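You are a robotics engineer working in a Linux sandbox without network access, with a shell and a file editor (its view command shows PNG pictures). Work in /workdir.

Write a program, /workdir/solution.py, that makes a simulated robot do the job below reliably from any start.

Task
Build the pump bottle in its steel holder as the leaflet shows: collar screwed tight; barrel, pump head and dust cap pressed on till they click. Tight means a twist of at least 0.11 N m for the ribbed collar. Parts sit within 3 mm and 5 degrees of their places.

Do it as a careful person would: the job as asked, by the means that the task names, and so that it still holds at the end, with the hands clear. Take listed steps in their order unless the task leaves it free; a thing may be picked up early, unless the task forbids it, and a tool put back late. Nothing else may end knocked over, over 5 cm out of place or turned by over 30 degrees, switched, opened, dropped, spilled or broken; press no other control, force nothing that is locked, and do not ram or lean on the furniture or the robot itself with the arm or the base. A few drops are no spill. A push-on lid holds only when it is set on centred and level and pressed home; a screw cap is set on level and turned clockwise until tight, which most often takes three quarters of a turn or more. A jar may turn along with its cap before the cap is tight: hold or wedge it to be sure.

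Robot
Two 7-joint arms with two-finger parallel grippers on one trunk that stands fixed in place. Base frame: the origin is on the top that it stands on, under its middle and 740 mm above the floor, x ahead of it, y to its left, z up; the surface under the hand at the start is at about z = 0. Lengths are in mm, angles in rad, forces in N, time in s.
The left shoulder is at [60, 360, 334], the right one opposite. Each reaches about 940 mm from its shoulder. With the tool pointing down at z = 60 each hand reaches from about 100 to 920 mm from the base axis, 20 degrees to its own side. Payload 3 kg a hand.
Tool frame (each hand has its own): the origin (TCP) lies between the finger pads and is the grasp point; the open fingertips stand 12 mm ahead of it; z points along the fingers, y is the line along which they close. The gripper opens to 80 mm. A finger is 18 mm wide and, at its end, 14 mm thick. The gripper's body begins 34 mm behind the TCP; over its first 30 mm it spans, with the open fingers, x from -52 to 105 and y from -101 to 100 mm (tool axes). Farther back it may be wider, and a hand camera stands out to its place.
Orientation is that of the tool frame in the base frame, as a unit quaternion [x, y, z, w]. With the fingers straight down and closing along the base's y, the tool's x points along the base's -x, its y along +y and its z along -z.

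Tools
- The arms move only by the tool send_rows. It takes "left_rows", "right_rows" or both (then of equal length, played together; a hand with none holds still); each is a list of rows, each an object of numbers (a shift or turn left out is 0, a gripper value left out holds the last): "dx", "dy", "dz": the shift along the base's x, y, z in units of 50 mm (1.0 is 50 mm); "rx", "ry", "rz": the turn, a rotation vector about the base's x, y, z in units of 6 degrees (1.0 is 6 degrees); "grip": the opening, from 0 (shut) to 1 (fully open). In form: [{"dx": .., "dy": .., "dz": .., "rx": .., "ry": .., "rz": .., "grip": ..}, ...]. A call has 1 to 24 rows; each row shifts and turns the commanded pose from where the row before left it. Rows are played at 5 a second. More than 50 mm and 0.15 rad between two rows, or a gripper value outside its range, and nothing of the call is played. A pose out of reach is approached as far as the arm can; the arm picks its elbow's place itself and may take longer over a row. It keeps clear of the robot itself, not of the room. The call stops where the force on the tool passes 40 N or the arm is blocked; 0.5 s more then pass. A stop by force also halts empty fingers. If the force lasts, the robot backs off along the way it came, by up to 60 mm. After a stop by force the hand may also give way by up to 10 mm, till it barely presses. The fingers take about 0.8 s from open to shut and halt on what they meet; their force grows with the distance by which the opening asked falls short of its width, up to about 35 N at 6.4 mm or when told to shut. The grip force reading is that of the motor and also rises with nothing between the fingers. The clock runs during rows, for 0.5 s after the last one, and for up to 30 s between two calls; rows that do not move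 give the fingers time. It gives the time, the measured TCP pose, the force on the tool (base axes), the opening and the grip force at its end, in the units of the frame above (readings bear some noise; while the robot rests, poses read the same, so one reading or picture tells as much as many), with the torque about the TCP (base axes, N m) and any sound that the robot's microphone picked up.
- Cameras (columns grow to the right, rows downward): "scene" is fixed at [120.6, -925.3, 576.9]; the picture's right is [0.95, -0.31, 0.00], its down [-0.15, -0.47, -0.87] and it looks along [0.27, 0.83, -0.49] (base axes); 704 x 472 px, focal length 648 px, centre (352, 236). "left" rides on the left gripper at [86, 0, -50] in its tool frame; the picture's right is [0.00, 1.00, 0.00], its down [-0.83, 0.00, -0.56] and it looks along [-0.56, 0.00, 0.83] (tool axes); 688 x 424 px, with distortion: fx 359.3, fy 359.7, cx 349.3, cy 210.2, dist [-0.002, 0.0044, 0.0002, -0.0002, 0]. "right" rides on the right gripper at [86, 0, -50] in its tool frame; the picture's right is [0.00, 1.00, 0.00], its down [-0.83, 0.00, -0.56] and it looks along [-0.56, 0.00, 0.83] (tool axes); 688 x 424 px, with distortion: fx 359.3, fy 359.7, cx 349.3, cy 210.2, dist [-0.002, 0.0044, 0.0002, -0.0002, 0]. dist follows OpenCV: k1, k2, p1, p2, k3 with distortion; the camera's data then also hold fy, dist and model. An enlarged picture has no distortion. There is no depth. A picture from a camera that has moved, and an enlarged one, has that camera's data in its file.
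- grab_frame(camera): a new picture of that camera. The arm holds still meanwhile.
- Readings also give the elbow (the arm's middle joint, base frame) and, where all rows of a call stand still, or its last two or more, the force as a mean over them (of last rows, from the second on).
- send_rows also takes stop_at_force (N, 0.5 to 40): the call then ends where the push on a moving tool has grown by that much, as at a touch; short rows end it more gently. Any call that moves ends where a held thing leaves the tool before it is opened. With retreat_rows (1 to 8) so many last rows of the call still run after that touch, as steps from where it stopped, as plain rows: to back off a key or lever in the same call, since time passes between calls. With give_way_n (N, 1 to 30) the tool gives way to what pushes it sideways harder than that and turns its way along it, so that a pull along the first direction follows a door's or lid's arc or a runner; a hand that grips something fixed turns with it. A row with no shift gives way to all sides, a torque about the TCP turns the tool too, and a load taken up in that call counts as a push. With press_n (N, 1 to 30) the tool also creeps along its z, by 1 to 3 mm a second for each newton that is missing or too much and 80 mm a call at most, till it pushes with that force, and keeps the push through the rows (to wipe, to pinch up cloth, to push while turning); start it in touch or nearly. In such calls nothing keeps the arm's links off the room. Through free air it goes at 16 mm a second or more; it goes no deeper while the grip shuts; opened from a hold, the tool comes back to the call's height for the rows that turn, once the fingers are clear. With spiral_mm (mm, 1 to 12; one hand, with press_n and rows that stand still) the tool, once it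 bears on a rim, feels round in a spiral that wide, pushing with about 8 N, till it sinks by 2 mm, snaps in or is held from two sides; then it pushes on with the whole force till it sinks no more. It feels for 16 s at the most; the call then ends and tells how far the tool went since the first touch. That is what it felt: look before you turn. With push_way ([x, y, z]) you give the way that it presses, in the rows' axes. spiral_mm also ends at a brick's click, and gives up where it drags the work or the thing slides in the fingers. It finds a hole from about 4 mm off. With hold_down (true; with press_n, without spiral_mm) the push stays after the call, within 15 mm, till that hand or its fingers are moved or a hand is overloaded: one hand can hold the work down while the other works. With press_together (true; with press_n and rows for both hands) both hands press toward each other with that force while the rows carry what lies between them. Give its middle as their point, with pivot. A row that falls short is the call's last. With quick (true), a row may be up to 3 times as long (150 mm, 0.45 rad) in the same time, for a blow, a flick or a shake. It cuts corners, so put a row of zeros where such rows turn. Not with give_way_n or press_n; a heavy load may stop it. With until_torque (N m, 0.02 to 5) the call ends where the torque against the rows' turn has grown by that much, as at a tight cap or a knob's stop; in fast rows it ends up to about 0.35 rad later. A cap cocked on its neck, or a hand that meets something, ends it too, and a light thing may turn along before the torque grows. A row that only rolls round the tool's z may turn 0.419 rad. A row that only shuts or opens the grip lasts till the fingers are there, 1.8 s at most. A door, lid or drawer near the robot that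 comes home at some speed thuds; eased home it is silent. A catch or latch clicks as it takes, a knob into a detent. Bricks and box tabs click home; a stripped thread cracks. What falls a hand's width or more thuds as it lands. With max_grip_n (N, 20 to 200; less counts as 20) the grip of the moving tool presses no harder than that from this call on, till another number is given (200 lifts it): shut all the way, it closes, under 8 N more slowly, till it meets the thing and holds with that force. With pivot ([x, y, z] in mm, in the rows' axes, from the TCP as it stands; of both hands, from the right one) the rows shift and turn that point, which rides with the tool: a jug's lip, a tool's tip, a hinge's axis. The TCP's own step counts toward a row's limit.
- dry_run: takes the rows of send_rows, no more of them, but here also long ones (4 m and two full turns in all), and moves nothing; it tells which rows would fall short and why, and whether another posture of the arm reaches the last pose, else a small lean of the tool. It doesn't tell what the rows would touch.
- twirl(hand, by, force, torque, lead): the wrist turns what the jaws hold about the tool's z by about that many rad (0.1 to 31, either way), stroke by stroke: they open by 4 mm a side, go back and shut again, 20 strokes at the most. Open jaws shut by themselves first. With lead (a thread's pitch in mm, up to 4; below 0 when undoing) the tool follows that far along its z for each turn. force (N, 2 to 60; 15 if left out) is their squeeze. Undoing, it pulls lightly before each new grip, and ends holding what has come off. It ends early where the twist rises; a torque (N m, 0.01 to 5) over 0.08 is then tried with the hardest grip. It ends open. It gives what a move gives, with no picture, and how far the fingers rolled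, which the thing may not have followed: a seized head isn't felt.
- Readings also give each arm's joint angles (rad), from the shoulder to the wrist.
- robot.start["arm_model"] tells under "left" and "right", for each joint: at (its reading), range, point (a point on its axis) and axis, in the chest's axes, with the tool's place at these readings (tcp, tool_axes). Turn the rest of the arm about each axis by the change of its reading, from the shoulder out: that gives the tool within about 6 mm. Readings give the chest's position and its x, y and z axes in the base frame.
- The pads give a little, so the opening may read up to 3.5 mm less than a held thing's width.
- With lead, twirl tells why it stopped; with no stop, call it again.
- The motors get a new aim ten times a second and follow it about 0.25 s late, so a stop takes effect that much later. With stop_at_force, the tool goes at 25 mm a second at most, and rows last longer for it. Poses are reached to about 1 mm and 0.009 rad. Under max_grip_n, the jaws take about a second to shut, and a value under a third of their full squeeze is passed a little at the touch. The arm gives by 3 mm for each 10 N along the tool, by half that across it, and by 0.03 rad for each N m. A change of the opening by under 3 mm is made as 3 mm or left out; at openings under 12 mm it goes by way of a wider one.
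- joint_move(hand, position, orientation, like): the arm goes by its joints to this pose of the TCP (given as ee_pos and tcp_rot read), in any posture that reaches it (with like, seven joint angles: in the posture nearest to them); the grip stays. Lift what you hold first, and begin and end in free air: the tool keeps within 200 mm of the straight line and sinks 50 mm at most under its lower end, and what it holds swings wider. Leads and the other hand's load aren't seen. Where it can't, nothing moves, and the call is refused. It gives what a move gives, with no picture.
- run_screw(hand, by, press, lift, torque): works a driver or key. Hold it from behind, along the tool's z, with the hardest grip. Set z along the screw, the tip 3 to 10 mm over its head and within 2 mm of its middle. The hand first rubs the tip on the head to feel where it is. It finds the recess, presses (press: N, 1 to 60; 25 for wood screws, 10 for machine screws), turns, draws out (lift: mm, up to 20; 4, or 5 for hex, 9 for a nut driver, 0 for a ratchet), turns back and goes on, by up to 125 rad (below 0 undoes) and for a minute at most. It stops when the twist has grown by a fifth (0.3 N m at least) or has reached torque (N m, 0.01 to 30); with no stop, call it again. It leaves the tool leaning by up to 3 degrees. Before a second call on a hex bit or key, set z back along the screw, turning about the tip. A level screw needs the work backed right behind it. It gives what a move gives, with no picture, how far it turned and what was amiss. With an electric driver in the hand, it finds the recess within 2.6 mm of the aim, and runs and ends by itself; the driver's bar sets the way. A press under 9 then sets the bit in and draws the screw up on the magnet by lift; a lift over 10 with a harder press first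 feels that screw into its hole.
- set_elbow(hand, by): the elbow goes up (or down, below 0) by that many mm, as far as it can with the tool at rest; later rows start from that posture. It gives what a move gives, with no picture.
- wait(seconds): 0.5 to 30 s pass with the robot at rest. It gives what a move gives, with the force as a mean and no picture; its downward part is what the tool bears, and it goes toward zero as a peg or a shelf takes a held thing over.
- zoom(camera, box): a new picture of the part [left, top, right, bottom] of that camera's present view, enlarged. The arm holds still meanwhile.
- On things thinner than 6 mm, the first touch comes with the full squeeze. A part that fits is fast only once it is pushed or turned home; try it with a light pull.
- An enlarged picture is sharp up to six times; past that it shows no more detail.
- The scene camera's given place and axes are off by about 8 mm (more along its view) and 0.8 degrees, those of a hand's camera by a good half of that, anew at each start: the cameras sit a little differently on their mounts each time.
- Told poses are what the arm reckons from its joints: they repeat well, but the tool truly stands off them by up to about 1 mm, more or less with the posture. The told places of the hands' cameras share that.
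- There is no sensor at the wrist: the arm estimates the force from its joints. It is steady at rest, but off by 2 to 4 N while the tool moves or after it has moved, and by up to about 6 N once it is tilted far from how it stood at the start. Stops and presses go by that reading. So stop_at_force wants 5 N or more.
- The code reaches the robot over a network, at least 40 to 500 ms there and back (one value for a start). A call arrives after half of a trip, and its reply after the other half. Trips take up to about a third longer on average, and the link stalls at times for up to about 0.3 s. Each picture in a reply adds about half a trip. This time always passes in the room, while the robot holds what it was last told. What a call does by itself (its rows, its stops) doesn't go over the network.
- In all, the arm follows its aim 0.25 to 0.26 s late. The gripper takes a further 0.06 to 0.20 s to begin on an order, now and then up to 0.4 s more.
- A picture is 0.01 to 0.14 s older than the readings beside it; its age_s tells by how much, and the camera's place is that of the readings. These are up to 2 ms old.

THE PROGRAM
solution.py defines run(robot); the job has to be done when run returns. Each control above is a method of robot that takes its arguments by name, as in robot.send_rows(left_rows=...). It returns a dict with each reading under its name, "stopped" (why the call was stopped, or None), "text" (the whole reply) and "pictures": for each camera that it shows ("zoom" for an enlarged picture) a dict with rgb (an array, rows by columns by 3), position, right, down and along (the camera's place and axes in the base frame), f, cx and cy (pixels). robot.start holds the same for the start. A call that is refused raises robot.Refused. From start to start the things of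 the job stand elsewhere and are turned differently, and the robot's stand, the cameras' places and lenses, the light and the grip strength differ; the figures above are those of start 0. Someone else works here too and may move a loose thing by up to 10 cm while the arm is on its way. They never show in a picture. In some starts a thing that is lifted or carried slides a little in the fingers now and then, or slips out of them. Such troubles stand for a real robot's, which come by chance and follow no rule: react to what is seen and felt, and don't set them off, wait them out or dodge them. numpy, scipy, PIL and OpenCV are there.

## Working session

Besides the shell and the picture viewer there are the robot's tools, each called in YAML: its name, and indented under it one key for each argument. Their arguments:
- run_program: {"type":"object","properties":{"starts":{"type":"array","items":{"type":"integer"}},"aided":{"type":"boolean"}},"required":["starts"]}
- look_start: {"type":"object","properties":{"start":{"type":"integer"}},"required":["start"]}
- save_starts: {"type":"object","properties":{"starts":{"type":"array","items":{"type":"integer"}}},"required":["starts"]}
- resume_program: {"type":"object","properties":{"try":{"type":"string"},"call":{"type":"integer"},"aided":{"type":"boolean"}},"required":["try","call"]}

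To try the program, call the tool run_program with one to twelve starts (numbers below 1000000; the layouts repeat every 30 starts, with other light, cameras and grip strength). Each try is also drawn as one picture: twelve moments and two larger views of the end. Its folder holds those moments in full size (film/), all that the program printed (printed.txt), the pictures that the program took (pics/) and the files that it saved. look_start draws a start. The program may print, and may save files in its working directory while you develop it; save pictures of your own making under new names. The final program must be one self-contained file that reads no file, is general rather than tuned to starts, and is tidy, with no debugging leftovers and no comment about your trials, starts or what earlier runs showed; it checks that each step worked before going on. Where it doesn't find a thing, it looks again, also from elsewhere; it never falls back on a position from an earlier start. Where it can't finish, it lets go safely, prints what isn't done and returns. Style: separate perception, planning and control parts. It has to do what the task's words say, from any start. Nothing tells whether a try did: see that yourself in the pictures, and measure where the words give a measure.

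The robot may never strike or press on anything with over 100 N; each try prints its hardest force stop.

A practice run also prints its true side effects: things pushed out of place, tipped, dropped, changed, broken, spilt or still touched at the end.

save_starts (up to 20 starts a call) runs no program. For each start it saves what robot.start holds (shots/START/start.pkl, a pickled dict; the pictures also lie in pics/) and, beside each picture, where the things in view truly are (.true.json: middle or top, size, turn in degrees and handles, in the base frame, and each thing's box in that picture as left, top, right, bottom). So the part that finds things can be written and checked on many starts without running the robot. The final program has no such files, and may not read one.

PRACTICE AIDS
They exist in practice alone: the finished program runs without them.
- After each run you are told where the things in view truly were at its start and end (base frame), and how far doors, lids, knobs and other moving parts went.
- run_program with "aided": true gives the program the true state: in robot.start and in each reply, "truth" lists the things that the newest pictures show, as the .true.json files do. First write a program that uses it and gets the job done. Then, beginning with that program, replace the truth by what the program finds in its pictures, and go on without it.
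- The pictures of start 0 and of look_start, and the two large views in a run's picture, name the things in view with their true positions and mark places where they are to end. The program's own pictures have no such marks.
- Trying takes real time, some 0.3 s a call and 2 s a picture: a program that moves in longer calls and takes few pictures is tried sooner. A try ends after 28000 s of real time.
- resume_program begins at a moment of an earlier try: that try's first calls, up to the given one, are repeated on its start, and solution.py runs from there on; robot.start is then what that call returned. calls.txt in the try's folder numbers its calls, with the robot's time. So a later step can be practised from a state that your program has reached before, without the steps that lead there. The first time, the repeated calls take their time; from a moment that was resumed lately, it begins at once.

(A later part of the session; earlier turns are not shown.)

```bash
cd /workdir && cat src/00_parts.py && sed -n 1,420p src/10_perception.py
```

```text
"""Builds the pump bottle in its steel holder.

The file has four parts: the kit (what the parts look like and how they go together),
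perception, planning and control. Lengths are in mm and forces in N. Every part is a solid
of revolution, so its pose is the middle of its base and the direction of its axis.
"""
from contextlib import suppress
from dataclasses import dataclass, field, replace
from functools import cached_property, partial
from itertools import combinations, islice, permutations, product

import cv2
import numpy as np
from scipy.optimize import least_squares
from scipy.spatial import cKDTree
from scipy.spatial.transform import Rotation

X, Y, UP = np.eye(3)
BOARD_TOP = 9.0


def unit(v):
    v = np.asarray(v, float)
    return v / np.maximum(np.linalg.norm(v, axis=-1, keepdims=True), 1e-9)


def square_to(axis):
    return unit(np.cross(axis, X if abs(axis[0]) < 0.7 else Y))


def angle_between(a, b):
    return np.degrees(np.arccos(np.clip(unit(a) @ unit(b), -1, 1)))


def heading(angle):
    """The level unit vector that points the given number of degrees to the left of ahead."""
    return np.array([np.cos(np.radians(angle)), np.sin(np.radians(angle)), 0.0])


def bearing(v):
    return float(np.degrees(np.arctan2(v[1], v[0])))


def wrap(angle):
    return (angle + 180.0) % 360.0 - 180.0


def level_distance(a, b):
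    return float(np.hypot(a[0] - b[0], a[1] - b[1]))


# ======================================================================================
# The kit
# ======================================================================================

@dataclass(frozen=True)
class Kind:
    name: str
    profile: tuple          # half section as (radius, height) corners
    tint: tuple             # (log red/green, log blue/green) against a neutral grey
    clear: bool = False     # whether one can see through it
    seat: float = 0.0       # height of its base over the holder's base once it is in place
    hold: float = 0.0       # height of the grasp point over its base, from straight above
    waist: float = 0.0      # the same for a slanted grasp
    width: float = 0.0      # its width between the pads
    rest: float = 0.0       # how far over its seat it stands before it is pressed or screwed
    least_score: float = 0.15   # the share of its outline that close views show at least

    @cached_property
    def height(self):
        return max(h for _, h in self.profile)

    @cached_property
    def radius(self):
        return max(r for r, _ in self.profile)

    @property
    def girth(self):
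        return 2 * self.radius

    @cached_property
    def least_width(self):
        """The narrowest place that the pads may close on."""
        return 2 * min(r for r, _, _ in self.drums if r > 5)

    @cached_property
    def footing(self):
        """The radius of the rim that it stands on."""
        return max(r for r, h in self.profile if h == 0)

    def depth(self, axes):
        """How far its lowest point lies under its base when it points along each of the axes."""
        r, h = np.array(self.profile).T
        return (r * np.hypot(axes[..., :1], axes[..., 1:2]) - h * axes[..., 2:]).max(-1)

    @cached_property
    def drums(self):
        """Cylinders (radius, bottom, top) that enclose it together."""
        levels, drums = sorted({h for _, h in self.profile}), []
        sides = list(zip(self.profile, self.profile[1:] + self.profile[:1]))
        for low, high in zip(levels, levels[1:]):
            r = max(max(a[0], b[0]) for a, b in sides if min(a[1], b[1]) <= low < max(a[1], b[1]))
            if drums and abs(drums[-1][0] - r) < 1.5:
                r, low = max(r, drums[-1][0]), drums.pop()[1]
            drums.append((r, low, high))
        return drums


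GREY, WOOD, BROWN = (0.02, -0.03), (0.12, -0.19), (0.2, -0.36)
SALMON, TEAL, GOLD = (0.5, -0.14), (-0.6, 0.03), (0.27, -0.62)

HOLDER = Kind("holder", ((0, 0), (40, 0), (40, 17), (39, 18), (22, 18), (20.7, 16.7), (20.7, 10),
                         (0, 10)), GREY)
RING = Kind("ring", ((8, 0), (14, 0), (14, 14), (8, 14)), BROWN, least_score=0.12)
FOOT = Kind("foot", ((0, 0), (20, 0), (20, 18.2), (16.4, 18.2), (16.4, 23.2), (15.2, 24.4),
                     (2.4, 24.4), (2.4, 28.2), (1.5, 29.3), (0, 29.3)), SALMON,
            seat=10, hold=23, waist=13, width=40, least_score=0.2)
PISTON = Kind("piston", ((0, 6), (3, 6), (3, 1.2), (4.2, 0), (16, 0), (16, 13.4), (14.6, 15),
                         (0, 15)), TEAL,
              seat=34, hold=15, waist=8, width=32, least_score=0.2)
BARREL = Kind("barrel", ((16.7, 0), (20, 0), (20, 77.2), (19.2, 78), (12.5, 78), (12.5, 90),
                         (9.4, 90), (8.5, 89), (8.5, 74), (16.7, 74)), GREY, clear=True,
              seat=28, hold=78, waist=60, width=40, rest=4.5, least_score=0.13)
PUMP = Kind("pump", ((0, 0), (7, 0), (7.8, 2.5), (7.8, 20), (12.1, 20), (12.1, 22.7), (7, 22.7),
                     (7, 33.3), (6.2, 34.3), (2.5, 34.3), (2.5, 45.3), (1.7, 46.2), (0, 46.2)), GREY,
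            seat=98, hold=37, waist=31, width=14, least_score=0.19)
COLLAR = Kind("collar", ((13, 0), (20, 0), (20, 17.3), (16.6, 17.3), (16.6, 23), (15.8, 23.9),
                         (12.8, 23.9), (12.8, 17.3), (7.6, 17.3), (7.6, 15.3), (13, 15.3)), GOLD,
              seat=106, hold=17, waist=11, width=40, rest=4.5, least_score=0.17)
HEAD = Kind("head", ((0, 16), (2.7, 16), (2.7, 0), (12, 0), (12, 24.4), (10.6, 26), (0, 26)), SALMON,
            seat=127.5, hold=22, waist=14, width=24, rest=5.5, least_score=0.2)
CAP = Kind("cap", ((17, 0), (20, 0), (20, 34.5), (18.6, 36), (0, 36), (0, 33), (17, 33)), GREY, clear=True,
           seat=124, hold=33, waist=21, width=40, rest=1.0, least_score=0.15)

STEPS = (FOOT, PISTON, BARREL, PUMP, COLLAR, HEAD, CAP)
THREAD_PITCH = 3.0
TIGHT = 0.11                # N m


@dataclass
class Thing:
    """A part at a pose, with the score (0 to 1) by which the pictures support it."""
    kind: Kind
    base: np.ndarray
    axis: np.ndarray = field(default_factory=UP.copy)
    score: float = 0.0

    def at(self, height):
        return self.base + height * self.axis

    @property
    def middle(self):
        return self.at(self.kind.height / 2)

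    @property
    def lean(self):
        return float(angle_between(self.axis, UP))

    def reversed(self):
        """The part in the same room with its ends swapped."""
        return Thing(self.kind, self.at(self.kind.height), -self.axis)

    def distance(self, points):
        """From the part's outside to the points; below 0 within it."""
        offset = points - self.base
        along = offset @ self.axis
        aside = np.sqrt(np.maximum((offset ** 2).sum(-1) - along ** 2, 0))
        gaps = [(aside - max(r, 5.0), np.maximum(low - along, along - high))
                for r, low, high in self.kind.drums]
        return np.min([np.hypot(np.maximum(a, 0), np.maximum(b, 0)) + np.minimum(np.maximum(a, b), 0)
                       for a, b in gaps], 0)

    def skin(self):
        """Points on the part's outside."""
        first = square_to(self.axis)
        angles = np.radians(np.arange(0, 360, 22.5))[:, None]
        ring = np.cos(angles) * first + np.sin(angles) * np.cross(self.axis, first)
        return np.vstack([self.at(h) + r * ring for r, low, high in self.kind.drums
                          for h in np.linspace(low, high, int((high - low) / 10) + 2)])
# ======================================================================================
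# Perception
# ======================================================================================

EDGE_BINS = 8
EDGE_UNIT = 120


@dataclass
class Mount:
    """What is learnt about a hand camera: its error on the mount and its colour cast."""
    shift: np.ndarray = field(default_factory=lambda: np.zeros(3))
    turn: np.ndarray = field(default_factory=lambda: np.zeros(3))
    grey: np.ndarray = field(default_factory=lambda: np.zeros(2))

    def correct(self, centre, axes):
        """The true centre and axes (rows: right, down, along) for the told ones."""
        return centre + self.shift @ axes, Rotation.from_rotvec(self.turn).as_matrix() @ axes


class View:
    """One picture with its camera. `hidden` lists convex bodies that stand in the way."""

    def __init__(self, picture, mount, hidden=(), board=None):
        self.rgb, self.mount, self.hidden = np.asarray(picture["rgb"]), mount, hidden
        self.f, self.middle = picture["f"], np.array([picture["cx"], picture["cy"]])
        if picture.get("dist") is not None:
            cx, cy = self.middle
            lens = np.array([[self.f, 0, cx], [0, picture.get("fy", self.f), cy], [0, 0, 1]])
            plain = np.array([[self.f, 0, cx], [0, self.f, cy], [0, 0, 1]])
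            maps = cv2.initUndistortRectifyMap(lens, np.asarray(picture["dist"], float), None,
                                               plain, self.rgb.shape[1::-1], cv2.CV_32FC1)
            self.rgb = cv2.remap(self.rgb, *maps, cv2.INTER_CUBIC, borderMode=cv2.BORDER_REPLICATE)
        u, _, v = np.linalg.svd([picture["right"], picture["down"], picture["along"]])
        self.told = np.asarray(picture["position"], float), u @ v
        self.board, self._edge_maps = board, {}

    @property
    def camera(self):
        return self.mount.correct(*self.told)

    def project(self, points):
        centre, axes = self.camera
        local = (points - centre) @ axes.T
        return self.f * local[..., :2] / np.maximum(local[..., 2:], 1.0) + self.middle

    def index(self, u, v):
        """Flat pixel numbers; what lies outside falls on the rim, which is never usable."""
        rows, columns = self.rgb.shape[:2]
        return (np.clip(v + 0.5, 0, rows - 1).astype(np.int32) * columns
                + np.clip(u + 0.5, 0, columns - 1).astype(np.int32))

    def sample(self, image, points):
        """The image's values where the points show, and whether they can be seen at all."""
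        pixels = self.project(points)
        at = self.index(pixels[..., 0], pixels[..., 1])
        return image.reshape((-1,) + image.shape[2:])[at], self.usable.ravel()[at]

    def behind(self, points):
        """Where the lines of sight through the points meet the level of the board."""
        centre = self.camera[0]
        return centre + (points - centre) * (centre[2] - BOARD_TOP) / np.maximum(centre[2] - points[..., 2:], 1)

    def scale(self, point):
        """Pixels per mm at a point."""
        centre, axes = self.camera
        return self.f / max((point - centre) @ axes[2], 1.0)

    @cached_property
    def usable(self):
        mask = np.zeros(self.rgb.shape[:2], np.uint8)
        mask[3:-3, 3:-3] = 1
        for corners in self.hidden:
            pixels = np.clip(self.project(corners), -2e4, 2e4).astype(np.int32)
            cv2.fillConvexPoly(mask, cv2.convexHull(pixels), 0)
        return mask.astype(bool)

    @cached_property
    def raw_tint(self):
        """Log red and log blue over green. Where the light is too bright for the red to be
        read, it is told from the lack of blue."""
        smooth = cv2.GaussianBlur(self.rgb.astype(np.float32), (0, 0), 1.2)
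        red, green, blue = np.log(smooth + 2).transpose(2, 0, 1)
        warm = np.maximum(red, green + (blue - green) * WOOD[0] / WOOD[1])
        return np.dstack([np.where(smooth[..., 0] > 249, warm, red) - green, blue - green])

    @property
    def tint(self):
        return self.raw_tint - self.mount.grey.astype(np.float32)

    @cached_property
    def edges(self):
        """Thin edges: strength (0 to 1) and direction. Colours are weighed so that what is
        common in the picture, grain and noise, counts least."""
        log = cv2.GaussianBlur(np.log(self.rgb.astype(np.float32) + 8), (0, 0), 1.0)
        gx, gy = (cv2.Sobel(log, cv2.CV_32F, *d).reshape(-1, 3) for d in ((1, 0), (0, 1)))
        common = np.vstack([gx[::7], gy[::7]])
        common = common[np.abs(common).sum(1) > 1e-5]
        kept = common
        for _ in range(4):
            values, vectors = np.linalg.eigh(kept.T @ kept / len(kept) + 1e-6 * np.eye(3))
            whiten = (vectors / np.sqrt(values)).astype(np.float32)
            kept = common[((common @ whiten) ** 2).sum(1) < 9]
        gx, gy = gx @ whiten, gy @ whiten
        xx, yy, xy = ((a * b).sum(1).reshape(self.rgb.shape[:2])
                      for a, b in ((gx, gx), (gy, gy), (gx, gy)))
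        across = 0.5 * np.arctan2(2 * xy, xx - yy)
        size = np.sqrt((xx + yy + np.hypot(xx - yy, 2 * xy)) / 2)
        dx, dy = (np.clip(40 * size * f(across), -3e4, 3e4).astype(np.int16)
                  for f in (np.cos, np.sin))
        thin = cv2.Canny(dx, dy, 100, 140, L2gradient=True) > 0
        return thin * self.usable * size ** 2 / (size ** 2 + 20), across + np.pi / 2

    def edge_map(self, blur):
        """For each direction, how near each pixel is to an edge, less the clutter around."""
        blur = 2 ** (max(round(2 * np.log2(blur)), 0) / 2)
        if blur not in self._edge_maps:
            strength, direction = self.edges
            maps = []
            for k in range(EDGE_BINS):
                agree = np.cos(direction - k * np.pi / EDGE_BINS) ** 16
                near = cv2.GaussianBlur((strength * agree).astype(np.float32), (0, 0), blur)
                near = np.tanh(near * blur * 3.0)
                near -= 0.6 * cv2.blur(near, (int(10 * blur) | 1,) * 2)
                maps.append(np.round(near * EDGE_UNIT).astype(np.int8))
            self._edge_maps[blur] = np.stack(maps, -1).ravel()
        return self._edge_maps[blur]


class Outline:
    """Points on the rims and flanks of a part, and from which elevations each one shows."""
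    ELEVATIONS = np.radians(np.arange(-90, 91, 5))

    def __init__(self, kind, per_rim, step):
        corners = np.array(kind.profile, float)
        rims, rows = [], []
        for r, h in sorted(kind.profile, reverse=True):
            if r > 1.5 * step and all(np.hypot(r - a, h - b) > 0.4 * step for a, b in rims):
                rims.append((r, h))
                n = max(8, int(per_rim * r / kind.radius))
                rows += [(r, h, a, 2 * np.pi * r / n, 0) for a in np.arange(n) * 2 * np.pi / n]
        for (r, low), (r2, high) in zip(corners, np.roll(corners, -1, 0)):
            if r > 0 and abs(r2 - r) < 0.1 and high - low > 2:
                n = int(np.ceil((high - low) / step / 2))
                rows += [(r, low + (k + 0.5) / n * (high - low), side * np.pi / 2,
                          (high - low) / n, 1) for k in range(n) for side in (-1, 1)]
        r, h, angle, length, flank = np.array(rows).T
        cos, sin, rim = np.cos(angle), np.sin(angle), 1 - flank
        # Weights of: base, axis, toward the camera, sideways and two terms for its nearness.
        self.points = np.array([r ** 0, h, r * cos, r * sin, flank * r ** 2,
                                -flank * sin * r ** 3 / 2], np.float32)
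        self.tangents = (np.array([flank, -sin * rim, cos * rim]) * length).astype(np.float32)
        self.shows = np.ones((len(self.ELEVATIONS), len(r)), np.float32)
        solid = np.zeros((400, 400), np.uint8)
        cv2.fillPoly(solid, [np.round(corners * 4).astype(np.int32)], 1)
        solid = cv2.erode(solid, np.ones((3, 3)), borderValue=1)
        solid[0] = 0
        way = np.arange(1.0, 100, 0.7)[:, None]
        for k, e in enumerate(self.ELEVATIONS):
            column = np.clip(4 * np.hypot(r * cos + way * np.cos(e), r * sin), 0, 399).astype(int)
            row = np.clip(4 * (h + way * np.sin(e)), 0, 399).astype(int)
            self.shows[k, solid[row, column].any(0)] = 0.4 if kind.clear else 0.0
        self.centre_height = kind.height / 2

    def trace(self, view, bases, axes):
        """For each pose and point: pixel, direction of the outline, and visible length."""
        centre, turn = view.camera
        base, axis = (bases - centre) @ turn.T, axes @ turn.T
        sight = -(base + self.centre_height * axis)
        along = (sight * axis).sum(1, keepdims=True)
        off = np.linalg.norm(sight - along * axis, axis=1, keepdims=True)
        toward = (sight - along * axis) / np.maximum(off, 1e-6)
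        side, reach = np.cross(axis, toward), np.maximum(off, 45.0)
        frame = np.stack([base, axis, toward, side, toward / reach, side / reach ** 2], -1)
        frame = frame.astype(np.float32).transpose(1, 0, 2)
        (x, y, z), (tx, ty, tz) = frame @ self.points, frame[..., 1:4] @ self.tangents
        z = np.maximum(z, 1)
        x, y = x / z, y / z
        du, dv = tx - x * tz, ty - y * tz
        shows = self.shows[np.round((np.degrees(np.arctan2(along, off)) + 90) / 5).astype(int)[:, 0]]
        return (view.f * x + view.middle[0], view.f * y + view.middle[1], np.arctan2(dv, du),
                shows * np.hypot(du, dv))


class Finder:
    """Finds the pose at which one kind of part agrees best with a set of views."""

    def __init__(self, kind):
        self.kind = kind
        self.rough, self.fine = Outline(kind, 16, 4.0), Outline(kind, 56, 1.2)

    def colour_match(self, tint):
        """1 where a tint may be this part's, 0 where it is the wood's or another part's."""
        own, wood = np.array(self.kind.tint), np.array(WOOD)
        way = own - wood
        share = (tint - wood) @ way / (way @ way)
        astray = np.abs((tint - wood) @ np.array([way[1], -way[0]])) / np.linalg.norm(way)
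        full = 0.4 if self.kind.clear else 0.6
        return (np.clip(2 * share / full - 1, 0, 1)
                * np.clip(2 - astray / (0.04 + 0.15 * np.linalg.norm(way) * np.abs(share)), 0, 1))

    def edge_score(self, views, bases, axes, blur):
        """The share of the visible outline that lies within about `blur` mm of an edge."""
        outline = self.rough if blur > 1.4 else self.fine
        hit, length, whole = np.zeros((3, len(bases)))
        for view in views:
            u, v, direction, weight = outline.trace(view, bases, axes)
            at = view.index(u, v)
            bins = np.round(direction * (EDGE_BINS / np.pi)).astype(np.int32) % EDGE_BINS
            near = view.edge_map(blur * view.scale(bases.mean(0)))[at * EDGE_BINS + bins]
            whole += weight.sum(1) / len(views)
            weight = weight * view.usable.ravel()[at]
            hit += (near * weight).sum(1) / EDGE_UNIT
            length += weight.sum(1)
        return hit / np.maximum(length, whole * min(1.5, 0.4 * len(views)))

    def colour_score(self, views, bases, axes):
        heights = np.linspace(0.12, 0.8, 6)[:, None] * self.kind.height
        points = bases[:, None] + heights * axes[:, None]
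        if self.kind is HOLDER:
            points = bases[:, None] + [31 * heading(angle) + HOLDER.height * UP for angle in range(0, 360, 45)]
        match, count = np.zeros((2, len(bases)))
        for view in views:
            tint, seen = view.sample(view.raw_tint, points)
            worth = seen
            if self.kind.tint == GREY and view.board is not None:
                worth = seen * np.where(view.board.outside(view.behind(points)) < -3, 1.0, 0.2)
            match += (self.colour_match(tint - view.mount.grey) * worth).sum(1)
            count += seen.sum(1)
        return match / np.maximum(count, 3)

    def score(self, views, bases, axes, blur):
        return (self.edge_score(views, bases, axes, blur)
                * (0.3 + 0.7 * self.colour_score(views, bases, axes)))

    def refine(self, views, start, shifts, turns=(), finest=0.25, score=None):
        """Climbs from `start`. `shifts` (mm) and `turns` (changes of the axis) are the
        freedoms, each as long as its expected error."""
        score = score or self.edge_score
        half = self.kind.height / 2
        moves = np.array([np.r_[s, 0, 0, 0] for s in shifts] + [np.r_[0, 0, 0, t] for t in turns])
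        sizes = np.linalg.norm(moves * np.repeat([1, max(half, self.kind.radius)], 3), axis=1)
        moves, spread = moves / sizes[:, None], sizes
        pose, random = np.r_[start.middle, start.axis], np.random.default_rng(0)
        count = 60 * len(moves)
        while True:
            blur = max(0.45 * spread.max(), finest)
            trial = pose + (random.normal(size=(count, len(moves))) * spread) @ moves
            trial[0] = pose
            trial[:, 3:] = unit(trial[:, 3:])
            values = score(views, trial[:, :3] - half * trial[:, 3:], trial[:, 3:], blur)
            best = np.argsort(-values)[:len(moves) + 1]
            close = best[np.abs(trial[best, :3] - trial[best[0], :3]).max(1) < 1.5 * blur]
            pose = trial[close].mean(0)
            pose[3:] = unit(pose[3:])
            if spread.max() < 0.6 * finest:
                return Thing(self.kind, pose[:3] - half * pose[3:], pose[3:], float(values[best[0]]))
            spread = np.minimum(spread, 0.72 * spread.max())

    def slide(self, views, start, error):
        """Refines the place of a part whose height and axis are known."""
        return self.refine(views, start, (error * X, error * Y))

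    def tumble(self, views, start, error, lean, **options):
        """Refines all of the pose."""
        first = square_to(start.axis)
        return self.refine(views, start, error * np.eye(3),
                           (lean * first, lean * np.cross(start.axis, first)), **options)

    def pinpoint(self, views, guess, ground=None):
        """The exact pose of a part near a guess. Given the `ground` that it may stand on, it is
        also told which of its ends is up."""
        kind, starts = self.kind, [guess, guess.reversed()] if 45 < guess.lean < 135 else [guess]
        lean = 0.2 if 10 < guess.lean < 170 else 0.08
        seen = max((self.tumble(views, start, 3.0, lean) for start in starts), key=lambda thing: thing.score)
        if 5 < seen.lean < 175:
            return seen
        axis = np.sign(seen.axis[2]) * UP
        seen = self.refine(views, Thing(kind, seen.middle - kind.height / 2 * axis, axis), np.eye(3))
        if ground is None:
            return seen
        standing = Thing(kind, np.r_[seen.base[:2], ground])
        upright, inverted = (self.slide(views, start, 1.0) for start in (standing, standing.reversed()))
        standing = inverted if inverted.score > 1.15 * upright.score else upright
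        grounded = abs(seen.middle[2] - standing.middle[2]) < 2 or standing.score > 0.8 * seen.score
        return standing if grounded else seen

    def search(self, views, spots, axes, levels):
        """The likeliest poses with the part resting on any of the spots along any of the axes.
        `levels` gives the lowest and the highest ground under a part at each place."""
        kind, found = self.kind, []

        def resting(views, bases, axes, blur):
            low, high = levels(bases + kind.height / 2 * axes, kind.radius)
            lowest = bases[:, 2] - kind.depth(axes)
            astray = np.maximum(np.maximum(low - lowest, lowest - high) - 1.5, 0)
            return self.score(views, bases, axes, blur) * np.exp(-(astray / 4) ** 2)

        for axis in axes:
            bases = spots + kind.depth(axis) * UP - kind.height / 2 * axis * (1, 1, 0)
            values = self.score(views, bases, np.tile(axis, (len(bases), 1)), 2.2)
            for _ in range(3):
                k = values.argmax()
                found.append(Thing(kind, bases[k], axis, values[k]))
                values[np.linalg.norm(bases - bases[k], axis=1) < 25] = -1
        distinct = []
        for thing in sorted(found, key=lambda thing: -thing.score):
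            if thing.score > 0 and all(np.linalg.norm(thing.middle - other.middle) > 15
                                       or thing.axis @ other.axis < 0.7 for other in distinct):
                distinct.append(thing)
        return [self.tumble(views, thing, 3.0, 0.2, finest=0.9, score=resting)
                for thing in distinct[:3 if len(axes) == 1 else 6]]


def match_features(views):
    """Pairs of views, with the rays (in camera axes) of the features that both show."""
    sift, features = cv2.SIFT_create(contrastThreshold=0.02, enable_precise_upscale=True), []
    for view in views:
        points, codes = sift.detectAndCompute(cv2.cvtColor(view.rgb, cv2.COLOR_RGB2GRAY),
                                              view.usable.astype(np.uint8))
        pixels = np.array([p.pt for p in points]).reshape(-1, 2)
        features.append((np.c_[(pixels - view.middle) / view.f, np.ones(len(pixels))], codes))
    pairs = []
    for i, j in combinations(range(len(views)), 2):
        if min(len(features[i][0]), len(features[j][0])) < 2:
            continue
        good = [(a.queryIdx, a.trainIdx)
                for a, b in cv2.BFMatcher().knnMatch(features[i][1], features[j][1], k=2)
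                if a.distance < 0.75 * b.distance]
        if len(good) > 4:
            first, second = np.array(good).T
            pairs.append((views[i], views[j], features[i][0][first], features[j][0][second]))
    return pairs


def triangulate(view_a, view_b, rays_a, rays_b):
    """Where matched rays come nearest to each other, and by how much they miss (mm)."""
    (centre_a, axes_a), (centre_b, axes_b) = view_a.camera, view_b.camera
    a, b, between = unit(rays_a @ axes_a), unit(rays_b @ axes_b), centre_b - centre_a
    normal = np.cross(a, b)
    area = np.maximum(np.linalg.norm(normal, axis=1), 1e-6)
    depth = (np.cross(between, b) * normal).sum(1) / area ** 2
    return centre_a + a * depth[:, None], normal @ between / area


def calibrate(mount, views):
    """Learns the camera's error on its mount by making matched rays meet, and returns the
    points where they do."""
    def sound(pairs, limit):
        kept = []
        for a, b, rays_a, rays_b in pairs:
            points, miss = triangulate(a, b, rays_a, rays_b)
            good = ((np.abs(miss) < limit) & (points[:, 2] > -30) & (points[:, 2] < 290)
                    & (np.abs(points[:, :2] - (450, -150)) < (400, 600)).all(1))
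            if good.sum() > 4:
                kept.append((a, b, rays_a[good], rays_b[good]))
        return kept

    def misses(x):
        mount.shift, mount.turn = x[:3], x[3:] / 400
        return np.concatenate([triangulate(*pair)[1] for pair in pairs] + [x / 10])

    pairs, x = match_features(views), np.r_[mount.shift, 400 * mount.turn]
    for limit in (18.0, 2.5):
        pairs = sound(pairs, limit)
        x = least_squares(misses, x, loss="cauchy", f_scale=limit / 6).x
        misses(x)
    return np.vstack([np.zeros((0, 3))] + [triangulate(*pair)[0] for pair in sound(pairs, 1.5)])


def calibrate_on(mount, views, finder, thing):
    """Learns the camera's error on its mount from an upright part on the board, which all the
    views must show at one place. Returns that part."""
    def misses(x):
        mount.shift, mount.turn = x[:3], x[3:6] / 400
        result = [(x[:6] - first) / 3]
        for view, sighting, weights in sightings:
            centre, axes = view.camera
            result.append(weights @ (axes @ (np.r_[x[6:], BOARD_TOP] - centre) - sighting))
        return np.concatenate(result)

    first = np.r_[mount.shift, 400 * mount.turn]
    for error in (5.0, 1.5):
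        sightings = []
        for view in views:
            centre, axes = view.camera
            ray, scale = unit(thing.base - centre), view.scale(thing.base)
            frame = np.array([square_to(ray), np.cross(ray, square_to(ray)), ray])
            seen = finder.refine([view], thing, error * frame * [[1], [1], [1.5]], finest=0.2)
            distance = np.linalg.norm(seen.base - centre)
            noise = 0.1 + distance / 1000 + np.array([0.15, 0.15, distance / 120]) / scale
            if seen.score > 0.15 and view.sample(view.rgb, thing.skin())[1].mean() > 0.8:
                sightings.append((view, axes @ (seen.base - centre), frame @ axes.T / noise[:, None]))
        x = least_squares(misses, np.r_[mount.shift, 400 * mount.turn, thing.base[:2]], loss="soft_l1").x
        misses(x)
        thing = Thing(thing.kind, np.r_[x[6:], BOARD_TOP])
    return finder.slide(views[-3:], thing, 0.5)


@dataclass
class Board:
    """The wooden board; `length` is the direction of its long side."""
    middle: np.ndarray
    length: np.ndarray
    half: np.ndarray

    def outside(self, points):
        """Level distance beyond the board's edge (below 0 on the board)."""
        offset = (points - self.middle)[..., :2]
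        local = np.abs(np.stack([offset @ self.length[:2], offset @ np.cross(UP, self.length)[:2]], -1))
        return (local - self.half).max(-1)

    def levels(self, points, reach, holder=None):
        """The lowest and the highest ground within `reach` of each point."""
        beyond = self.outside(points)
        low, high = (np.where(beyond < limit, BOARD_TOP, 0.0) for limit in (-reach, reach))
        if holder is not None:
            near = np.linalg.norm((points - holder.base)[..., :2], axis=-1) < HOLDER.radius + reach
            high = np.where(near, holder.base[2] + HOLDER.height, high)
        return low, high
```

```bash
cd /workdir && sed -n 420,540p src/10_perception.py && sed -n 1,380p src/30_control.py
```

```text
        return low, high


@dataclass
class Leaflet:
    """The leaning leaflet: the middle of its lower edge, the normal of its face, its size."""
    foot: np.ndarray
    normal: np.ndarray
    half_width: float
    height: float = 270.0

    def distance(self, points):
        offset = points - self.foot
        aside = np.abs(offset @ unit(np.cross(UP, self.normal))) - self.half_width
        return np.maximum(np.maximum(offset @ self.normal, aside), points[..., 2] - self.height)


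def table_grid(step):
    """Points that cover the part of the table within the arms' reach, at the board's height."""
    x, y = np.meshgrid(np.arange(70, 760, step), np.arange(-760, 440, step), indexing="ij")
    return np.stack([x, y, np.full(x.shape, BOARD_TOP)], -1)


def learn_grey(view):
    """The colour cast of a camera, from a view that mostly shows the grey table."""
    tint, seen = view.sample(view.raw_tint, table_grid(6.0))
    tint = tint[seen]
    grey = np.median(tint, 0)
    for reach in (0.15, 0.08, 0.05, 0.03):
        cool = tint[np.linalg.norm(tint - grey, axis=1) < reach]
        grey = np.median(cool, 0) if len(cool) else grey
    return grey


def learn_grey_from_wood(views):
    """The colour cast of a camera, from views that mostly show the board."""
    grid = table_grid(4.0)
    grid = grid[views[0].board.outside(grid) < -5]
    samples = [view.sample(view.raw_tint, grid) for view in views]
    return np.median(np.vstack([tint[seen] for tint, seen in samples]), 0) - WOOD


def find_board(views, step=2.0):
    grid = table_grid(step)
    votes, count = np.zeros((2,) + grid.shape[:2])
    for view in views:
        tint, seen = view.sample(view.tint, grid)
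        votes += seen & (np.linalg.norm(tint - WOOD, axis=-1) < 0.09)
        count += seen
    wood = cv2.morphologyEx((votes > 0.6 * count).astype(np.uint8), cv2.MORPH_OPEN, np.ones((7, 7)))
    found, labels, stats, _ = cv2.connectedComponentsWithStats(wood)
    if found < 2 or stats[1:, cv2.CC_STAT_AREA].max() * step ** 2 < 200 ** 2:
        return None
    points = grid[labels == 1 + stats[1:, cv2.CC_STAT_AREA].argmax()][:, :2]
    middle, size, angle = cv2.minAreaRect(points.astype(np.float32))
    length = heading(angle if size[0] > size[1] else angle + 90)
    return Board(np.r_[middle, BOARD_TOP], length * np.sign(length[1] + 1e-9),
                 np.array([max(size), min(size)]) / 2 + step / 2)


def find_leaflet(points, board):
    """Fits a leaning plane to the raised feature points beside the board."""
    points = points[(points[:, 2] > 15) & (board.outside(points) > 0)]
    if len(points) < 30:
        return None
    a, b, c = points[np.random.default_rng(0).integers(len(points), size=(3, 300))]
    normals = unit(np.cross(b - a, c - a))
    on = np.abs(points @ normals.T - (a * normals).sum(1)) < 3
    leaning = (np.abs(normals[:, 2]) > 0.2) & (np.abs(normals[:, 2]) < 0.85)
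    face = points[on[:, (on.sum(0) * leaning).argmax()]]
    if len(face) < 25 or not leaning.any():
        return None
    middle = face.mean(0)
    normal = np.linalg.svd(face - middle, full_matrices=False)[2][2]
    normal = normal * np.sign(normal[2])
    across = unit(np.cross(UP, normal))
    slope = np.cross(normal, across)
    low, high = np.percentile((face - middle) @ across, (0.3, 99.7))
    foot = middle + across * (low + high) / 2 - slope * middle[2] / slope[2]
    return Leaflet(foot, normal, (high - low) / 2 + 55)


def possible_spots(views, board, leaflet, holder=None):
    """Spots where a part may be: all of the board, and the table where it does not look bare."""
    grid = table_grid(4.0).reshape(-1, 3)
    grid[:, 2] = board.levels(grid, 0.0, holder)[1]
    if leaflet is not None:
        grid = grid[leaflet.distance(grid + 12 * UP) > 0]
    probes = grid + 8 * UP
    odd, count = np.zeros((2, len(grid)))
    for view in views:
        tint, seen = view.sample(view.tint, probes)
        busy, _ = view.sample(cv2.blur(view.edges[0].astype(np.float32), (25, 25)), probes)
        odd += seen & ((np.linalg.norm(tint, axis=1) > 0.045) | (busy > 0.02))
        count += seen
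    return grid[((odd > 0.6 * count) | (board.outside(grid) < 0)) & (count >= min(2, len(views)))]


def overlap(a, b):
    """Whether two poses claim the same room."""
    return any(one.distance(other.at(np.linspace(0.15, 0.85, 8)[:, None] * other.kind.height)).min()
               < 0.3 * other.kind.footing for one, other in ((a, b), (b, a)))


def find_candidates(finder, views, spots, levels, known, least_colour):
    """The poses that a part may have on the spots, clear of the known parts, the likeliest first."""
    kind, found = finder.kind, []
    for thing in known:
        spots = spots[thing.distance(spots + 8 * UP) > 0]
    postures = [([UP], kind.height), ([-UP], kind.height),
                ([heading(angle) for angle in range(0, 360, 20)], kind.girth)]
    for axes, height in postures if kind in STEPS else postures[:1]:
        colour = finder.colour_score(views, spots, np.tile(height / kind.height * UP, (len(spots), 1)))
        likely = np.argsort(-colour)[:min((colour > least_colour).sum(), 1500)]
        if len(likely):
            found += finder.search(views, spots[likely], axes, levels)
    found = [thing for thing in found
             if thing.score > 0.06 and not any(overlap(thing, other) for other in known)]
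    return sorted(found, key=lambda thing: -thing.score * (1.25 if thing.lean < 10 else 1.0))


# ======================================================================================
# Control
# ======================================================================================

STILL = {"dz": 0.0}
TCP = np.zeros(3)
SEATED = 2.0                # mm by which a part that is in place may seem to stand too high
SIDES = ("left", "right")
TOO_LITTLE_SEEN = (ValueError, LookupError, cv2.error)      # what fits raise when a picture gives them nothing


class Setback(Exception):
    """A move or a check went wrong; after a new look the step can be tried again."""


class NoWay(Setback):
    """None of the poses that would do can be reached."""


class Refusal(Setback):
    """The robot would not take a call."""


class Link:
    """The robot, and its newest readings."""

    def __init__(self, robot):
        self.robot, self.readings = robot, dict(robot.start)

    def call(self, name, **arguments):
        try:
            reply = getattr(self.robot, name)(**arguments)
        except self.robot.Refused as refusal:
            raise Refusal(f"{name} was refused: {refusal}") from refusal
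        if "clock" in reply:
            self.readings.update(reply)
        return reply


class Arm:
    """One arm with its hand and its camera."""

    def __init__(self, link, side, planner):
        self.link, self.side, self.planner = link, side, planner
        self.lens, self.mount, self.calibrated = link.readings["pictures"][side], Mount(), False
        self.load, self.other = None, None

    def read(self, name):
        return np.array(self.link.readings[f"{self.side}_{name}"], float)

    @property
    def pose(self):
        pose = Pose.of(self.read("ee_pos"), Rotation.from_quat(self.read("tcp_rot")).as_matrix())
        return self.planner.chain.unwound(pose, self.angles[6])

    @property
    def angles(self):
        return self.read("joint angles")

    @property
    def opening(self):
        return float(self.read("opening"))

    def rows(self, way, step, angle):
        """Rows that lead from where the hand is through the poses of a way."""
        rows, here = [], self.pose
        here = replace(here, yaw=way[0].yaw + wrap(here.yaw - way[0].yaw))
        for goal in way:
            for pose in here.toward(goal, step, angle):
                turn = Rotation.from_matrix(pose.axes @ here.axes.T).as_rotvec(degrees=True)
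                values = np.r_[(pose.position - here.position) / 50, turn / 6].tolist()
                rows.append(dict(zip(("dx", "dy", "dz", "rx", "ry", "rz"), values)))
                here = pose
        return rows

    def play(self, rows, **options):
        """Plays rows until they end or something stops them, and gives the last reply."""
        for first in range(0, len(rows), 24):
            reply = self.link.call("send_rows", **{f"{self.side}_rows": rows[first:first + 24]}, **options)
            if reply["stopped"]:
                break
        self.check_grip(reply)
        return reply

    def check_grip(self, reply):
        if self.load is not None and (self.opening < self.load.kind.least_width - 5
                                      or "left the tool" in (reply["stopped"] or "")):
            kind, self.load = self.load.kind, None
            raise Setback(f"the {kind.name} has left the fingers")

    def can_follow(self, way):
        for step in (60, 100, 200):
            rows = self.rows(way, step, step / 4)
            if len(rows) <= 24:
                return "every row is in reach" in self.link.call("dry_run", **{f"{self.side}_rows": rows})["text"]
        return False

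    def free_turn(self, angle):
        """How much of a turn about the vertical the arm can make."""
        return next((part for part in np.linspace(angle, 0, 8, endpoint=False)
                     if self.can_follow([self.pose, self.pose.turned(part)])), 0.0)

    def move(self, *way, step=40.0):
        """Goes through free air."""
        for way in (way, way[-1:]):
            stopped = self.play(self.rows(way, step, 8.0))["stopped"]
            short = np.linalg.norm(self.pose.position - way[-1].position)
            if stopped and "near" not in stopped:
                raise Setback(f"the {self.side} hand met something: {stopped}")
            if short < 5 and self.pose.angle_to(way[-1]) < 4:
                return
            if stopped or short > 25:
                break
        raise NoWay(f"the {self.side} hand did not get through")

    def rise(self, height):
        self.move(self.pose.moved(height * UP), step=20)

    def shift(self, way, step, **options):
        count = int(np.linalg.norm(way) / step) + 1
        return self.play([dict(zip(("dx", "dy", "dz"), (way / 50 / count).tolist()))] * count, **options)

    def line_up(self, target, within, point=TCP):
        """Lowers a point of the tool to a target. The arm's sideways error is taken out on the
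        last millimetres, while the joints keep moving and do not stick."""
        for _ in range(4):
            for height in (12, 8, 4, 0):
                self.shift(target + height * UP - self.pose.place(point), 12 if height == 12 else 3)
                if height < 8 and level_distance(self.pose.place(point), target) < within:
                    return

    def travel(self, goal, onward=(), low=False):
        """Goes to a pose, from which the poses `onward` must be in reach too, by a free route.
        Tells whether there was one."""
        for second_go in (False, True):
            hindered = False
            for lifted, *across, end in self.planner.routes(self.pose, goal, self.opening, self.load, low):
                hindered = True
                if self.can_follow([lifted, *across, end] + [pose.turned(end.yaw - goal.yaw) for pose in onward]):
                    with suppress(NoWay):
                        if lifted.position[2] > self.pose.position[2] + 3:
                            self.move(lifted, step=25)
                        self.move(lifted, *across, step=40 if self.load is None else 30)
                        if end.position[2] < across[-1].position[2] - 1:
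                            self.move(end, step=18)
                        return True
                    break
            if second_go or not hindered or not self.straighten():
                return False

    def travel_to_any(self, poses, limit=12):
        for pose in islice(poses, limit):
            if self.travel(pose):
                return pose
        raise NoWay(f"the {self.side} hand finds no way")

    def by_joints(self, pose, posture):
        """Goes by the joints to a pose, in the given posture. Tells whether there was a way."""
        chain = self.planner.chain
        others = self.other.planner.chain.body(self.other.angles[None])[0]
        for tried in range(4):
            path = next(islice(self.planner.joint_paths(self.angles, posture, others, self.load), tried, None), None)
            if path is None:
                break
            with suppress(Refusal):
                for angles, end in zip(path, [chain.pose(angles) for angles in path[:-1]] + [pose]):
                    reply = self.link.call("joint_move", hand=self.side, position=end.position.tolist(),
                                           orientation=Rotation.from_matrix(end.axes).as_quat().tolist(),
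                                           like=angles.tolist())
                    self.check_grip(reply)
                    if reply["stopped"]:
                        raise Setback(f"the {self.side} arm met something: {reply['stopped']}")
                return True
        return False

    def straighten(self):
        """Undoes the twist that the arm has taken on, near where the hand is. Tells whether it did."""
        here, chain = self.pose, self.planner.chain
        inward = np.sign(chain.easy_yaw(here) - here.yaw)
        poses = [here.moved(rise * UP).turned(inward * turn) for rise in (0, 60, 140) for turn in (0, 60)]
        for pose, posture, found in zip(poses, *chain.solve(poses)):
            if found:
                if np.abs(posture - self.angles).max() < 0.4:
                    break
                if self.planner.world.air(chain.body(posture[None]))[0] > 5 and self.by_joints(pose, posture):
                    return True
        return False

    def swing(self, pose, posture=None):
        """Goes up, and then by the joints to a pose high over the table."""
        if self.pose.position[2] < 300:
            with suppress(NoWay):
                self.travel_to_any(self.planner.lookouts(self.pose, 320), limit=17)
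        if not self.by_joints(pose, self.planner.chain.solve([pose])[0][0] if posture is None else posture):
            raise NoWay(f"the {self.side} arm finds no way round")

    def park(self):
        pose = self.planner.parking()
        if np.linalg.norm(self.pose.position - pose.position) > 20:
            self.swing(pose)

    def feel(self, way, step=2.0, force=7.0):
        """Moves slowly until it touches something, and tells how much of the way is left."""
        goal = self.pose.position + way
        for _ in range(3):
            before = self.pose.position
            stopped = self.shift(way, step, stop_at_force=force)["stopped"]
            way = unit(way) * ((goal - self.pose.position) @ unit(way))
            if not stopped or np.linalg.norm(self.pose.position - before) < 4:
                return np.linalg.norm(way) * bool(stopped)
        return np.linalg.norm(way)

    def feel_down(self, point, floor, **options):
        """Lowers a point of the tool until something is touched or the point is 4 mm under the
        floor, and tells how high over the floor it then is."""
        self.feel((floor - 4 - self.pose.place(point)[2]) * UP, **options)
        return self.pose.place(point)[2] - floor

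    def press(self, force, rows=6, **options):
        return self.play([STILL] * rows, press_n=force, **options)

    def grip(self, opening):
        if opening == 0 or abs(opening - self.opening) > 1:
            self.play([{"grip": min(opening / FULL_OPENING, 1.0)}])

    def release(self, opening):
        self.load = None
        self.grip(opening)

    def view(self, picture):
        pose = self.pose
        hidden = [pose.place(hull) for hull in Hand.finger_hulls(self.opening)]
        return View(picture, self.mount, hidden, self.planner.world.board)

    def picture(self):
        return self.view(self.link.call("grab_frame", camera=self.side)["pictures"][self.side])

    def close_up(self, point, reach):
        """An enlarged picture of what lies within `reach` of a point."""
        lens = self.lens
        size = np.array(lens["rgb"].shape[1::-1])
        local = CAMERA_AXES @ ((point - self.pose.position) @ self.pose.axes - CAMERA_PLACE)
        half = size / size[1] * np.clip(lens["f"] * (reach + 6) / local[2], size[1] / 12, size[1] / 2)
        middle = np.clip(lens["f"] * local[:2] / local[2] + (lens["cx"], lens["cy"]), half, size - half)
        box = np.round(np.r_[middle - half, middle + half]).astype(int).tolist()
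        return self.view(self.link.call("zoom", camera=self.side, box=box)["pictures"]["zoom"])


class Watch:
    """Keeps the world up to date by looking."""
    # From where the board is surveyed: offset along it, yaw, tilt and distance.
    VANTAGES = ((150, 0, 15, 400), (-130, 0, 15, 400), (-150, -80, 0, 400), (80, -90, 30, 400),
                (150, -170, 15, 430), (-110, -150, 10, 430))
    # The order in which parts are told apart: the most distinct first.
    ORDER = (FOOT, PISTON, COLLAR, HEAD, RING, PUMP, BARREL, CAP)

    def __init__(self, world, arms):
        self.world, self.arms = world, arms
        self.finders = {kind: Finder(kind) for kind in (HOLDER, RING) + STEPS}
        self.candidates = {}

    def overview(self, arm):
        """A view of all of the board from high up, and the board."""
        for y, z in ((-170, 480), (-280, 400), (20, 480)):
            with suppress(NoWay):
                arm.swing(Pose(np.array([330.0, y, z]), 0, 25))
                view = arm.picture()
                if arm.calibrated:
                    return view, self.world.board
                arm.mount.grey = learn_grey(view)
                board = find_board([view])
                if board is not None:
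                    return view, board
        raise Setback("the board is not to be seen")

    def survey(self, thorough=False):
        """Finds the board, the leaflet, the holder and the loose parts, and gives the views."""
        world, arm = self.world, self.arms["left"]
        self.arms["right"].park()
        arm.release(FULL_OPENING)
        view, board = self.overview(arm)
        world.board, views = board, [view]
        for along, yaw, tilt, distance in self.VANTAGES:
            aim = board.middle + along * (1.5 if thorough else 1.0) * board.length
            pose = Pose.looking_at(aim, yaw + 20 * thorough, tilt, distance + 40 * thorough)
            inward = unit((arm.planner.chain.shoulder - aim) * (1, 1, 0))
            with suppress(NoWay):
                arm.travel_to_any(pose.moved(back * inward) for back in (0, 40, 80, 130))
                views.append(arm.picture())
        if not arm.calibrated:
            points = calibrate(arm.mount, views)
            world.board = find_board(views) or board
            world.leaflet = find_leaflet(points, world.board)
        for view in views:
            view.board = world.board
        self.find_holder(views)
        self.find_parts(views, thorough)
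        self.arms["right"].park()
        if not arm.calibrated:
            self.calibrate(arm, views)
        return views

    def find_holder(self, views):
        world = self.world
        spots = possible_spots(views, world.board, world.leaflet)
        found = find_candidates(self.finders[HOLDER], views, spots, world.board.levels, [], 0.2)
        if not found or found[0].score < 0.15:
            raise Setback("the holder is not to be seen")
        base = np.r_[found[0].base[:2], world.board.levels(found[0].base, 0.0)[0]]
        if HOLDER not in world.things:
            world.things[HOLDER] = Thing(HOLDER, base)
        shift = base - world.things[HOLDER].base
        if np.linalg.norm(shift) > 4:
            for thing in world.stack:
                thing.base = thing.base + shift

    def find_parts(self, views, thorough):
        world, holder = self.world, self.world.things[HOLDER]
        spots = possible_spots(views, world.board, world.leaflet, holder)
        known, levels = world.stack, partial(world.board.levels, holder=holder)
        for kind in (kind for kind in self.ORDER if kind not in world.mounted):
            found = find_candidates(self.finders[kind], views, spots, levels, known, 0.12 if thorough else 0.3)
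            self.candidates[kind] = found
            world.things.pop(kind, None)
            if found:
                world.things[kind] = found[0]
                known += [found[0]] if found[0].score > kind.least_score else []

    def inspect_bottle(self):
        """Finds out which is the topmost part on the bottle."""
        world = self.world
        for kind in reversed(world.reached):
            elsewhere = world.things.get(kind)
            if elsewhere is None or elsewhere.score < 1.3 * kind.least_score or world.seat_gap(elsewhere) < 9:
                if self.seat_gap(kind) < np.inf:
                    return
        world.mounted = ()

    def seat_gap(self, kind):
        """Looks how far a part stands over its seat; infinite if it is not seen on the bottle."""
        guess = self.world.seated(kind)
        seen = self.examine(self.arms["left"], replace(guess, base=guess.at(kind.rest / 3)), loose=False)
        gap = np.inf if seen is None else self.world.seat_gap(seen)
        if gap < np.inf:
            self.world.mount(seen)
        return gap

    def close_ups(self, arm, thing, count):
        """Enlarged pictures of a part from different sides."""
        poses, views = [], []
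        for _ in range(count):
            poses.append(arm.travel_to_any(arm.planner.viewpoints(
                thing.middle, arm.pose, arm.opening, poses, (thing.kind,))))
            views.append(arm.close_up(thing.middle, np.hypot(thing.kind.height / 2, thing.kind.radius) + 4))
        return views

    def calibrate(self, arm, earlier=()):
        holder = self.world.things[HOLDER]
        views = self.close_ups(arm, holder, 4)
        arm.mount.grey = learn_grey_from_wood(views)
        holder = calibrate_on(arm.mount, list(earlier) + views, self.finders[HOLDER], holder)
        arm.calibrated = True
        if not self.world.reached and arm.side == "left":
            self.world.things[HOLDER] = holder

    def examine(self, arm, thing, loose=True):
        """The part's pose from close by, or None if it is not about where it was thought to be."""
        finder, views = self.finders[thing.kind], self.close_ups(arm, thing, 2)
        seen = finder.pinpoint(views, thing, self.world.board.levels(thing.middle, 0.0)[0] if loose else None)
        colour = finder.colour_score(views, seen.base[None], seen.axis[None])[0]
        return seen if seen.score > thing.kind.least_score and (colour > 0.15 or not loose) else None

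    def locate(self, arm, kind):
        """Looks at the places where a loose part may be until it is found."""
        guesses = [self.world.things[kind]] if kind in self.world.things else []
        for guess in guesses + self.candidates.pop(kind, [])[1:3]:
            seen = self.examine(arm, guess)
            if seen is not None:
```

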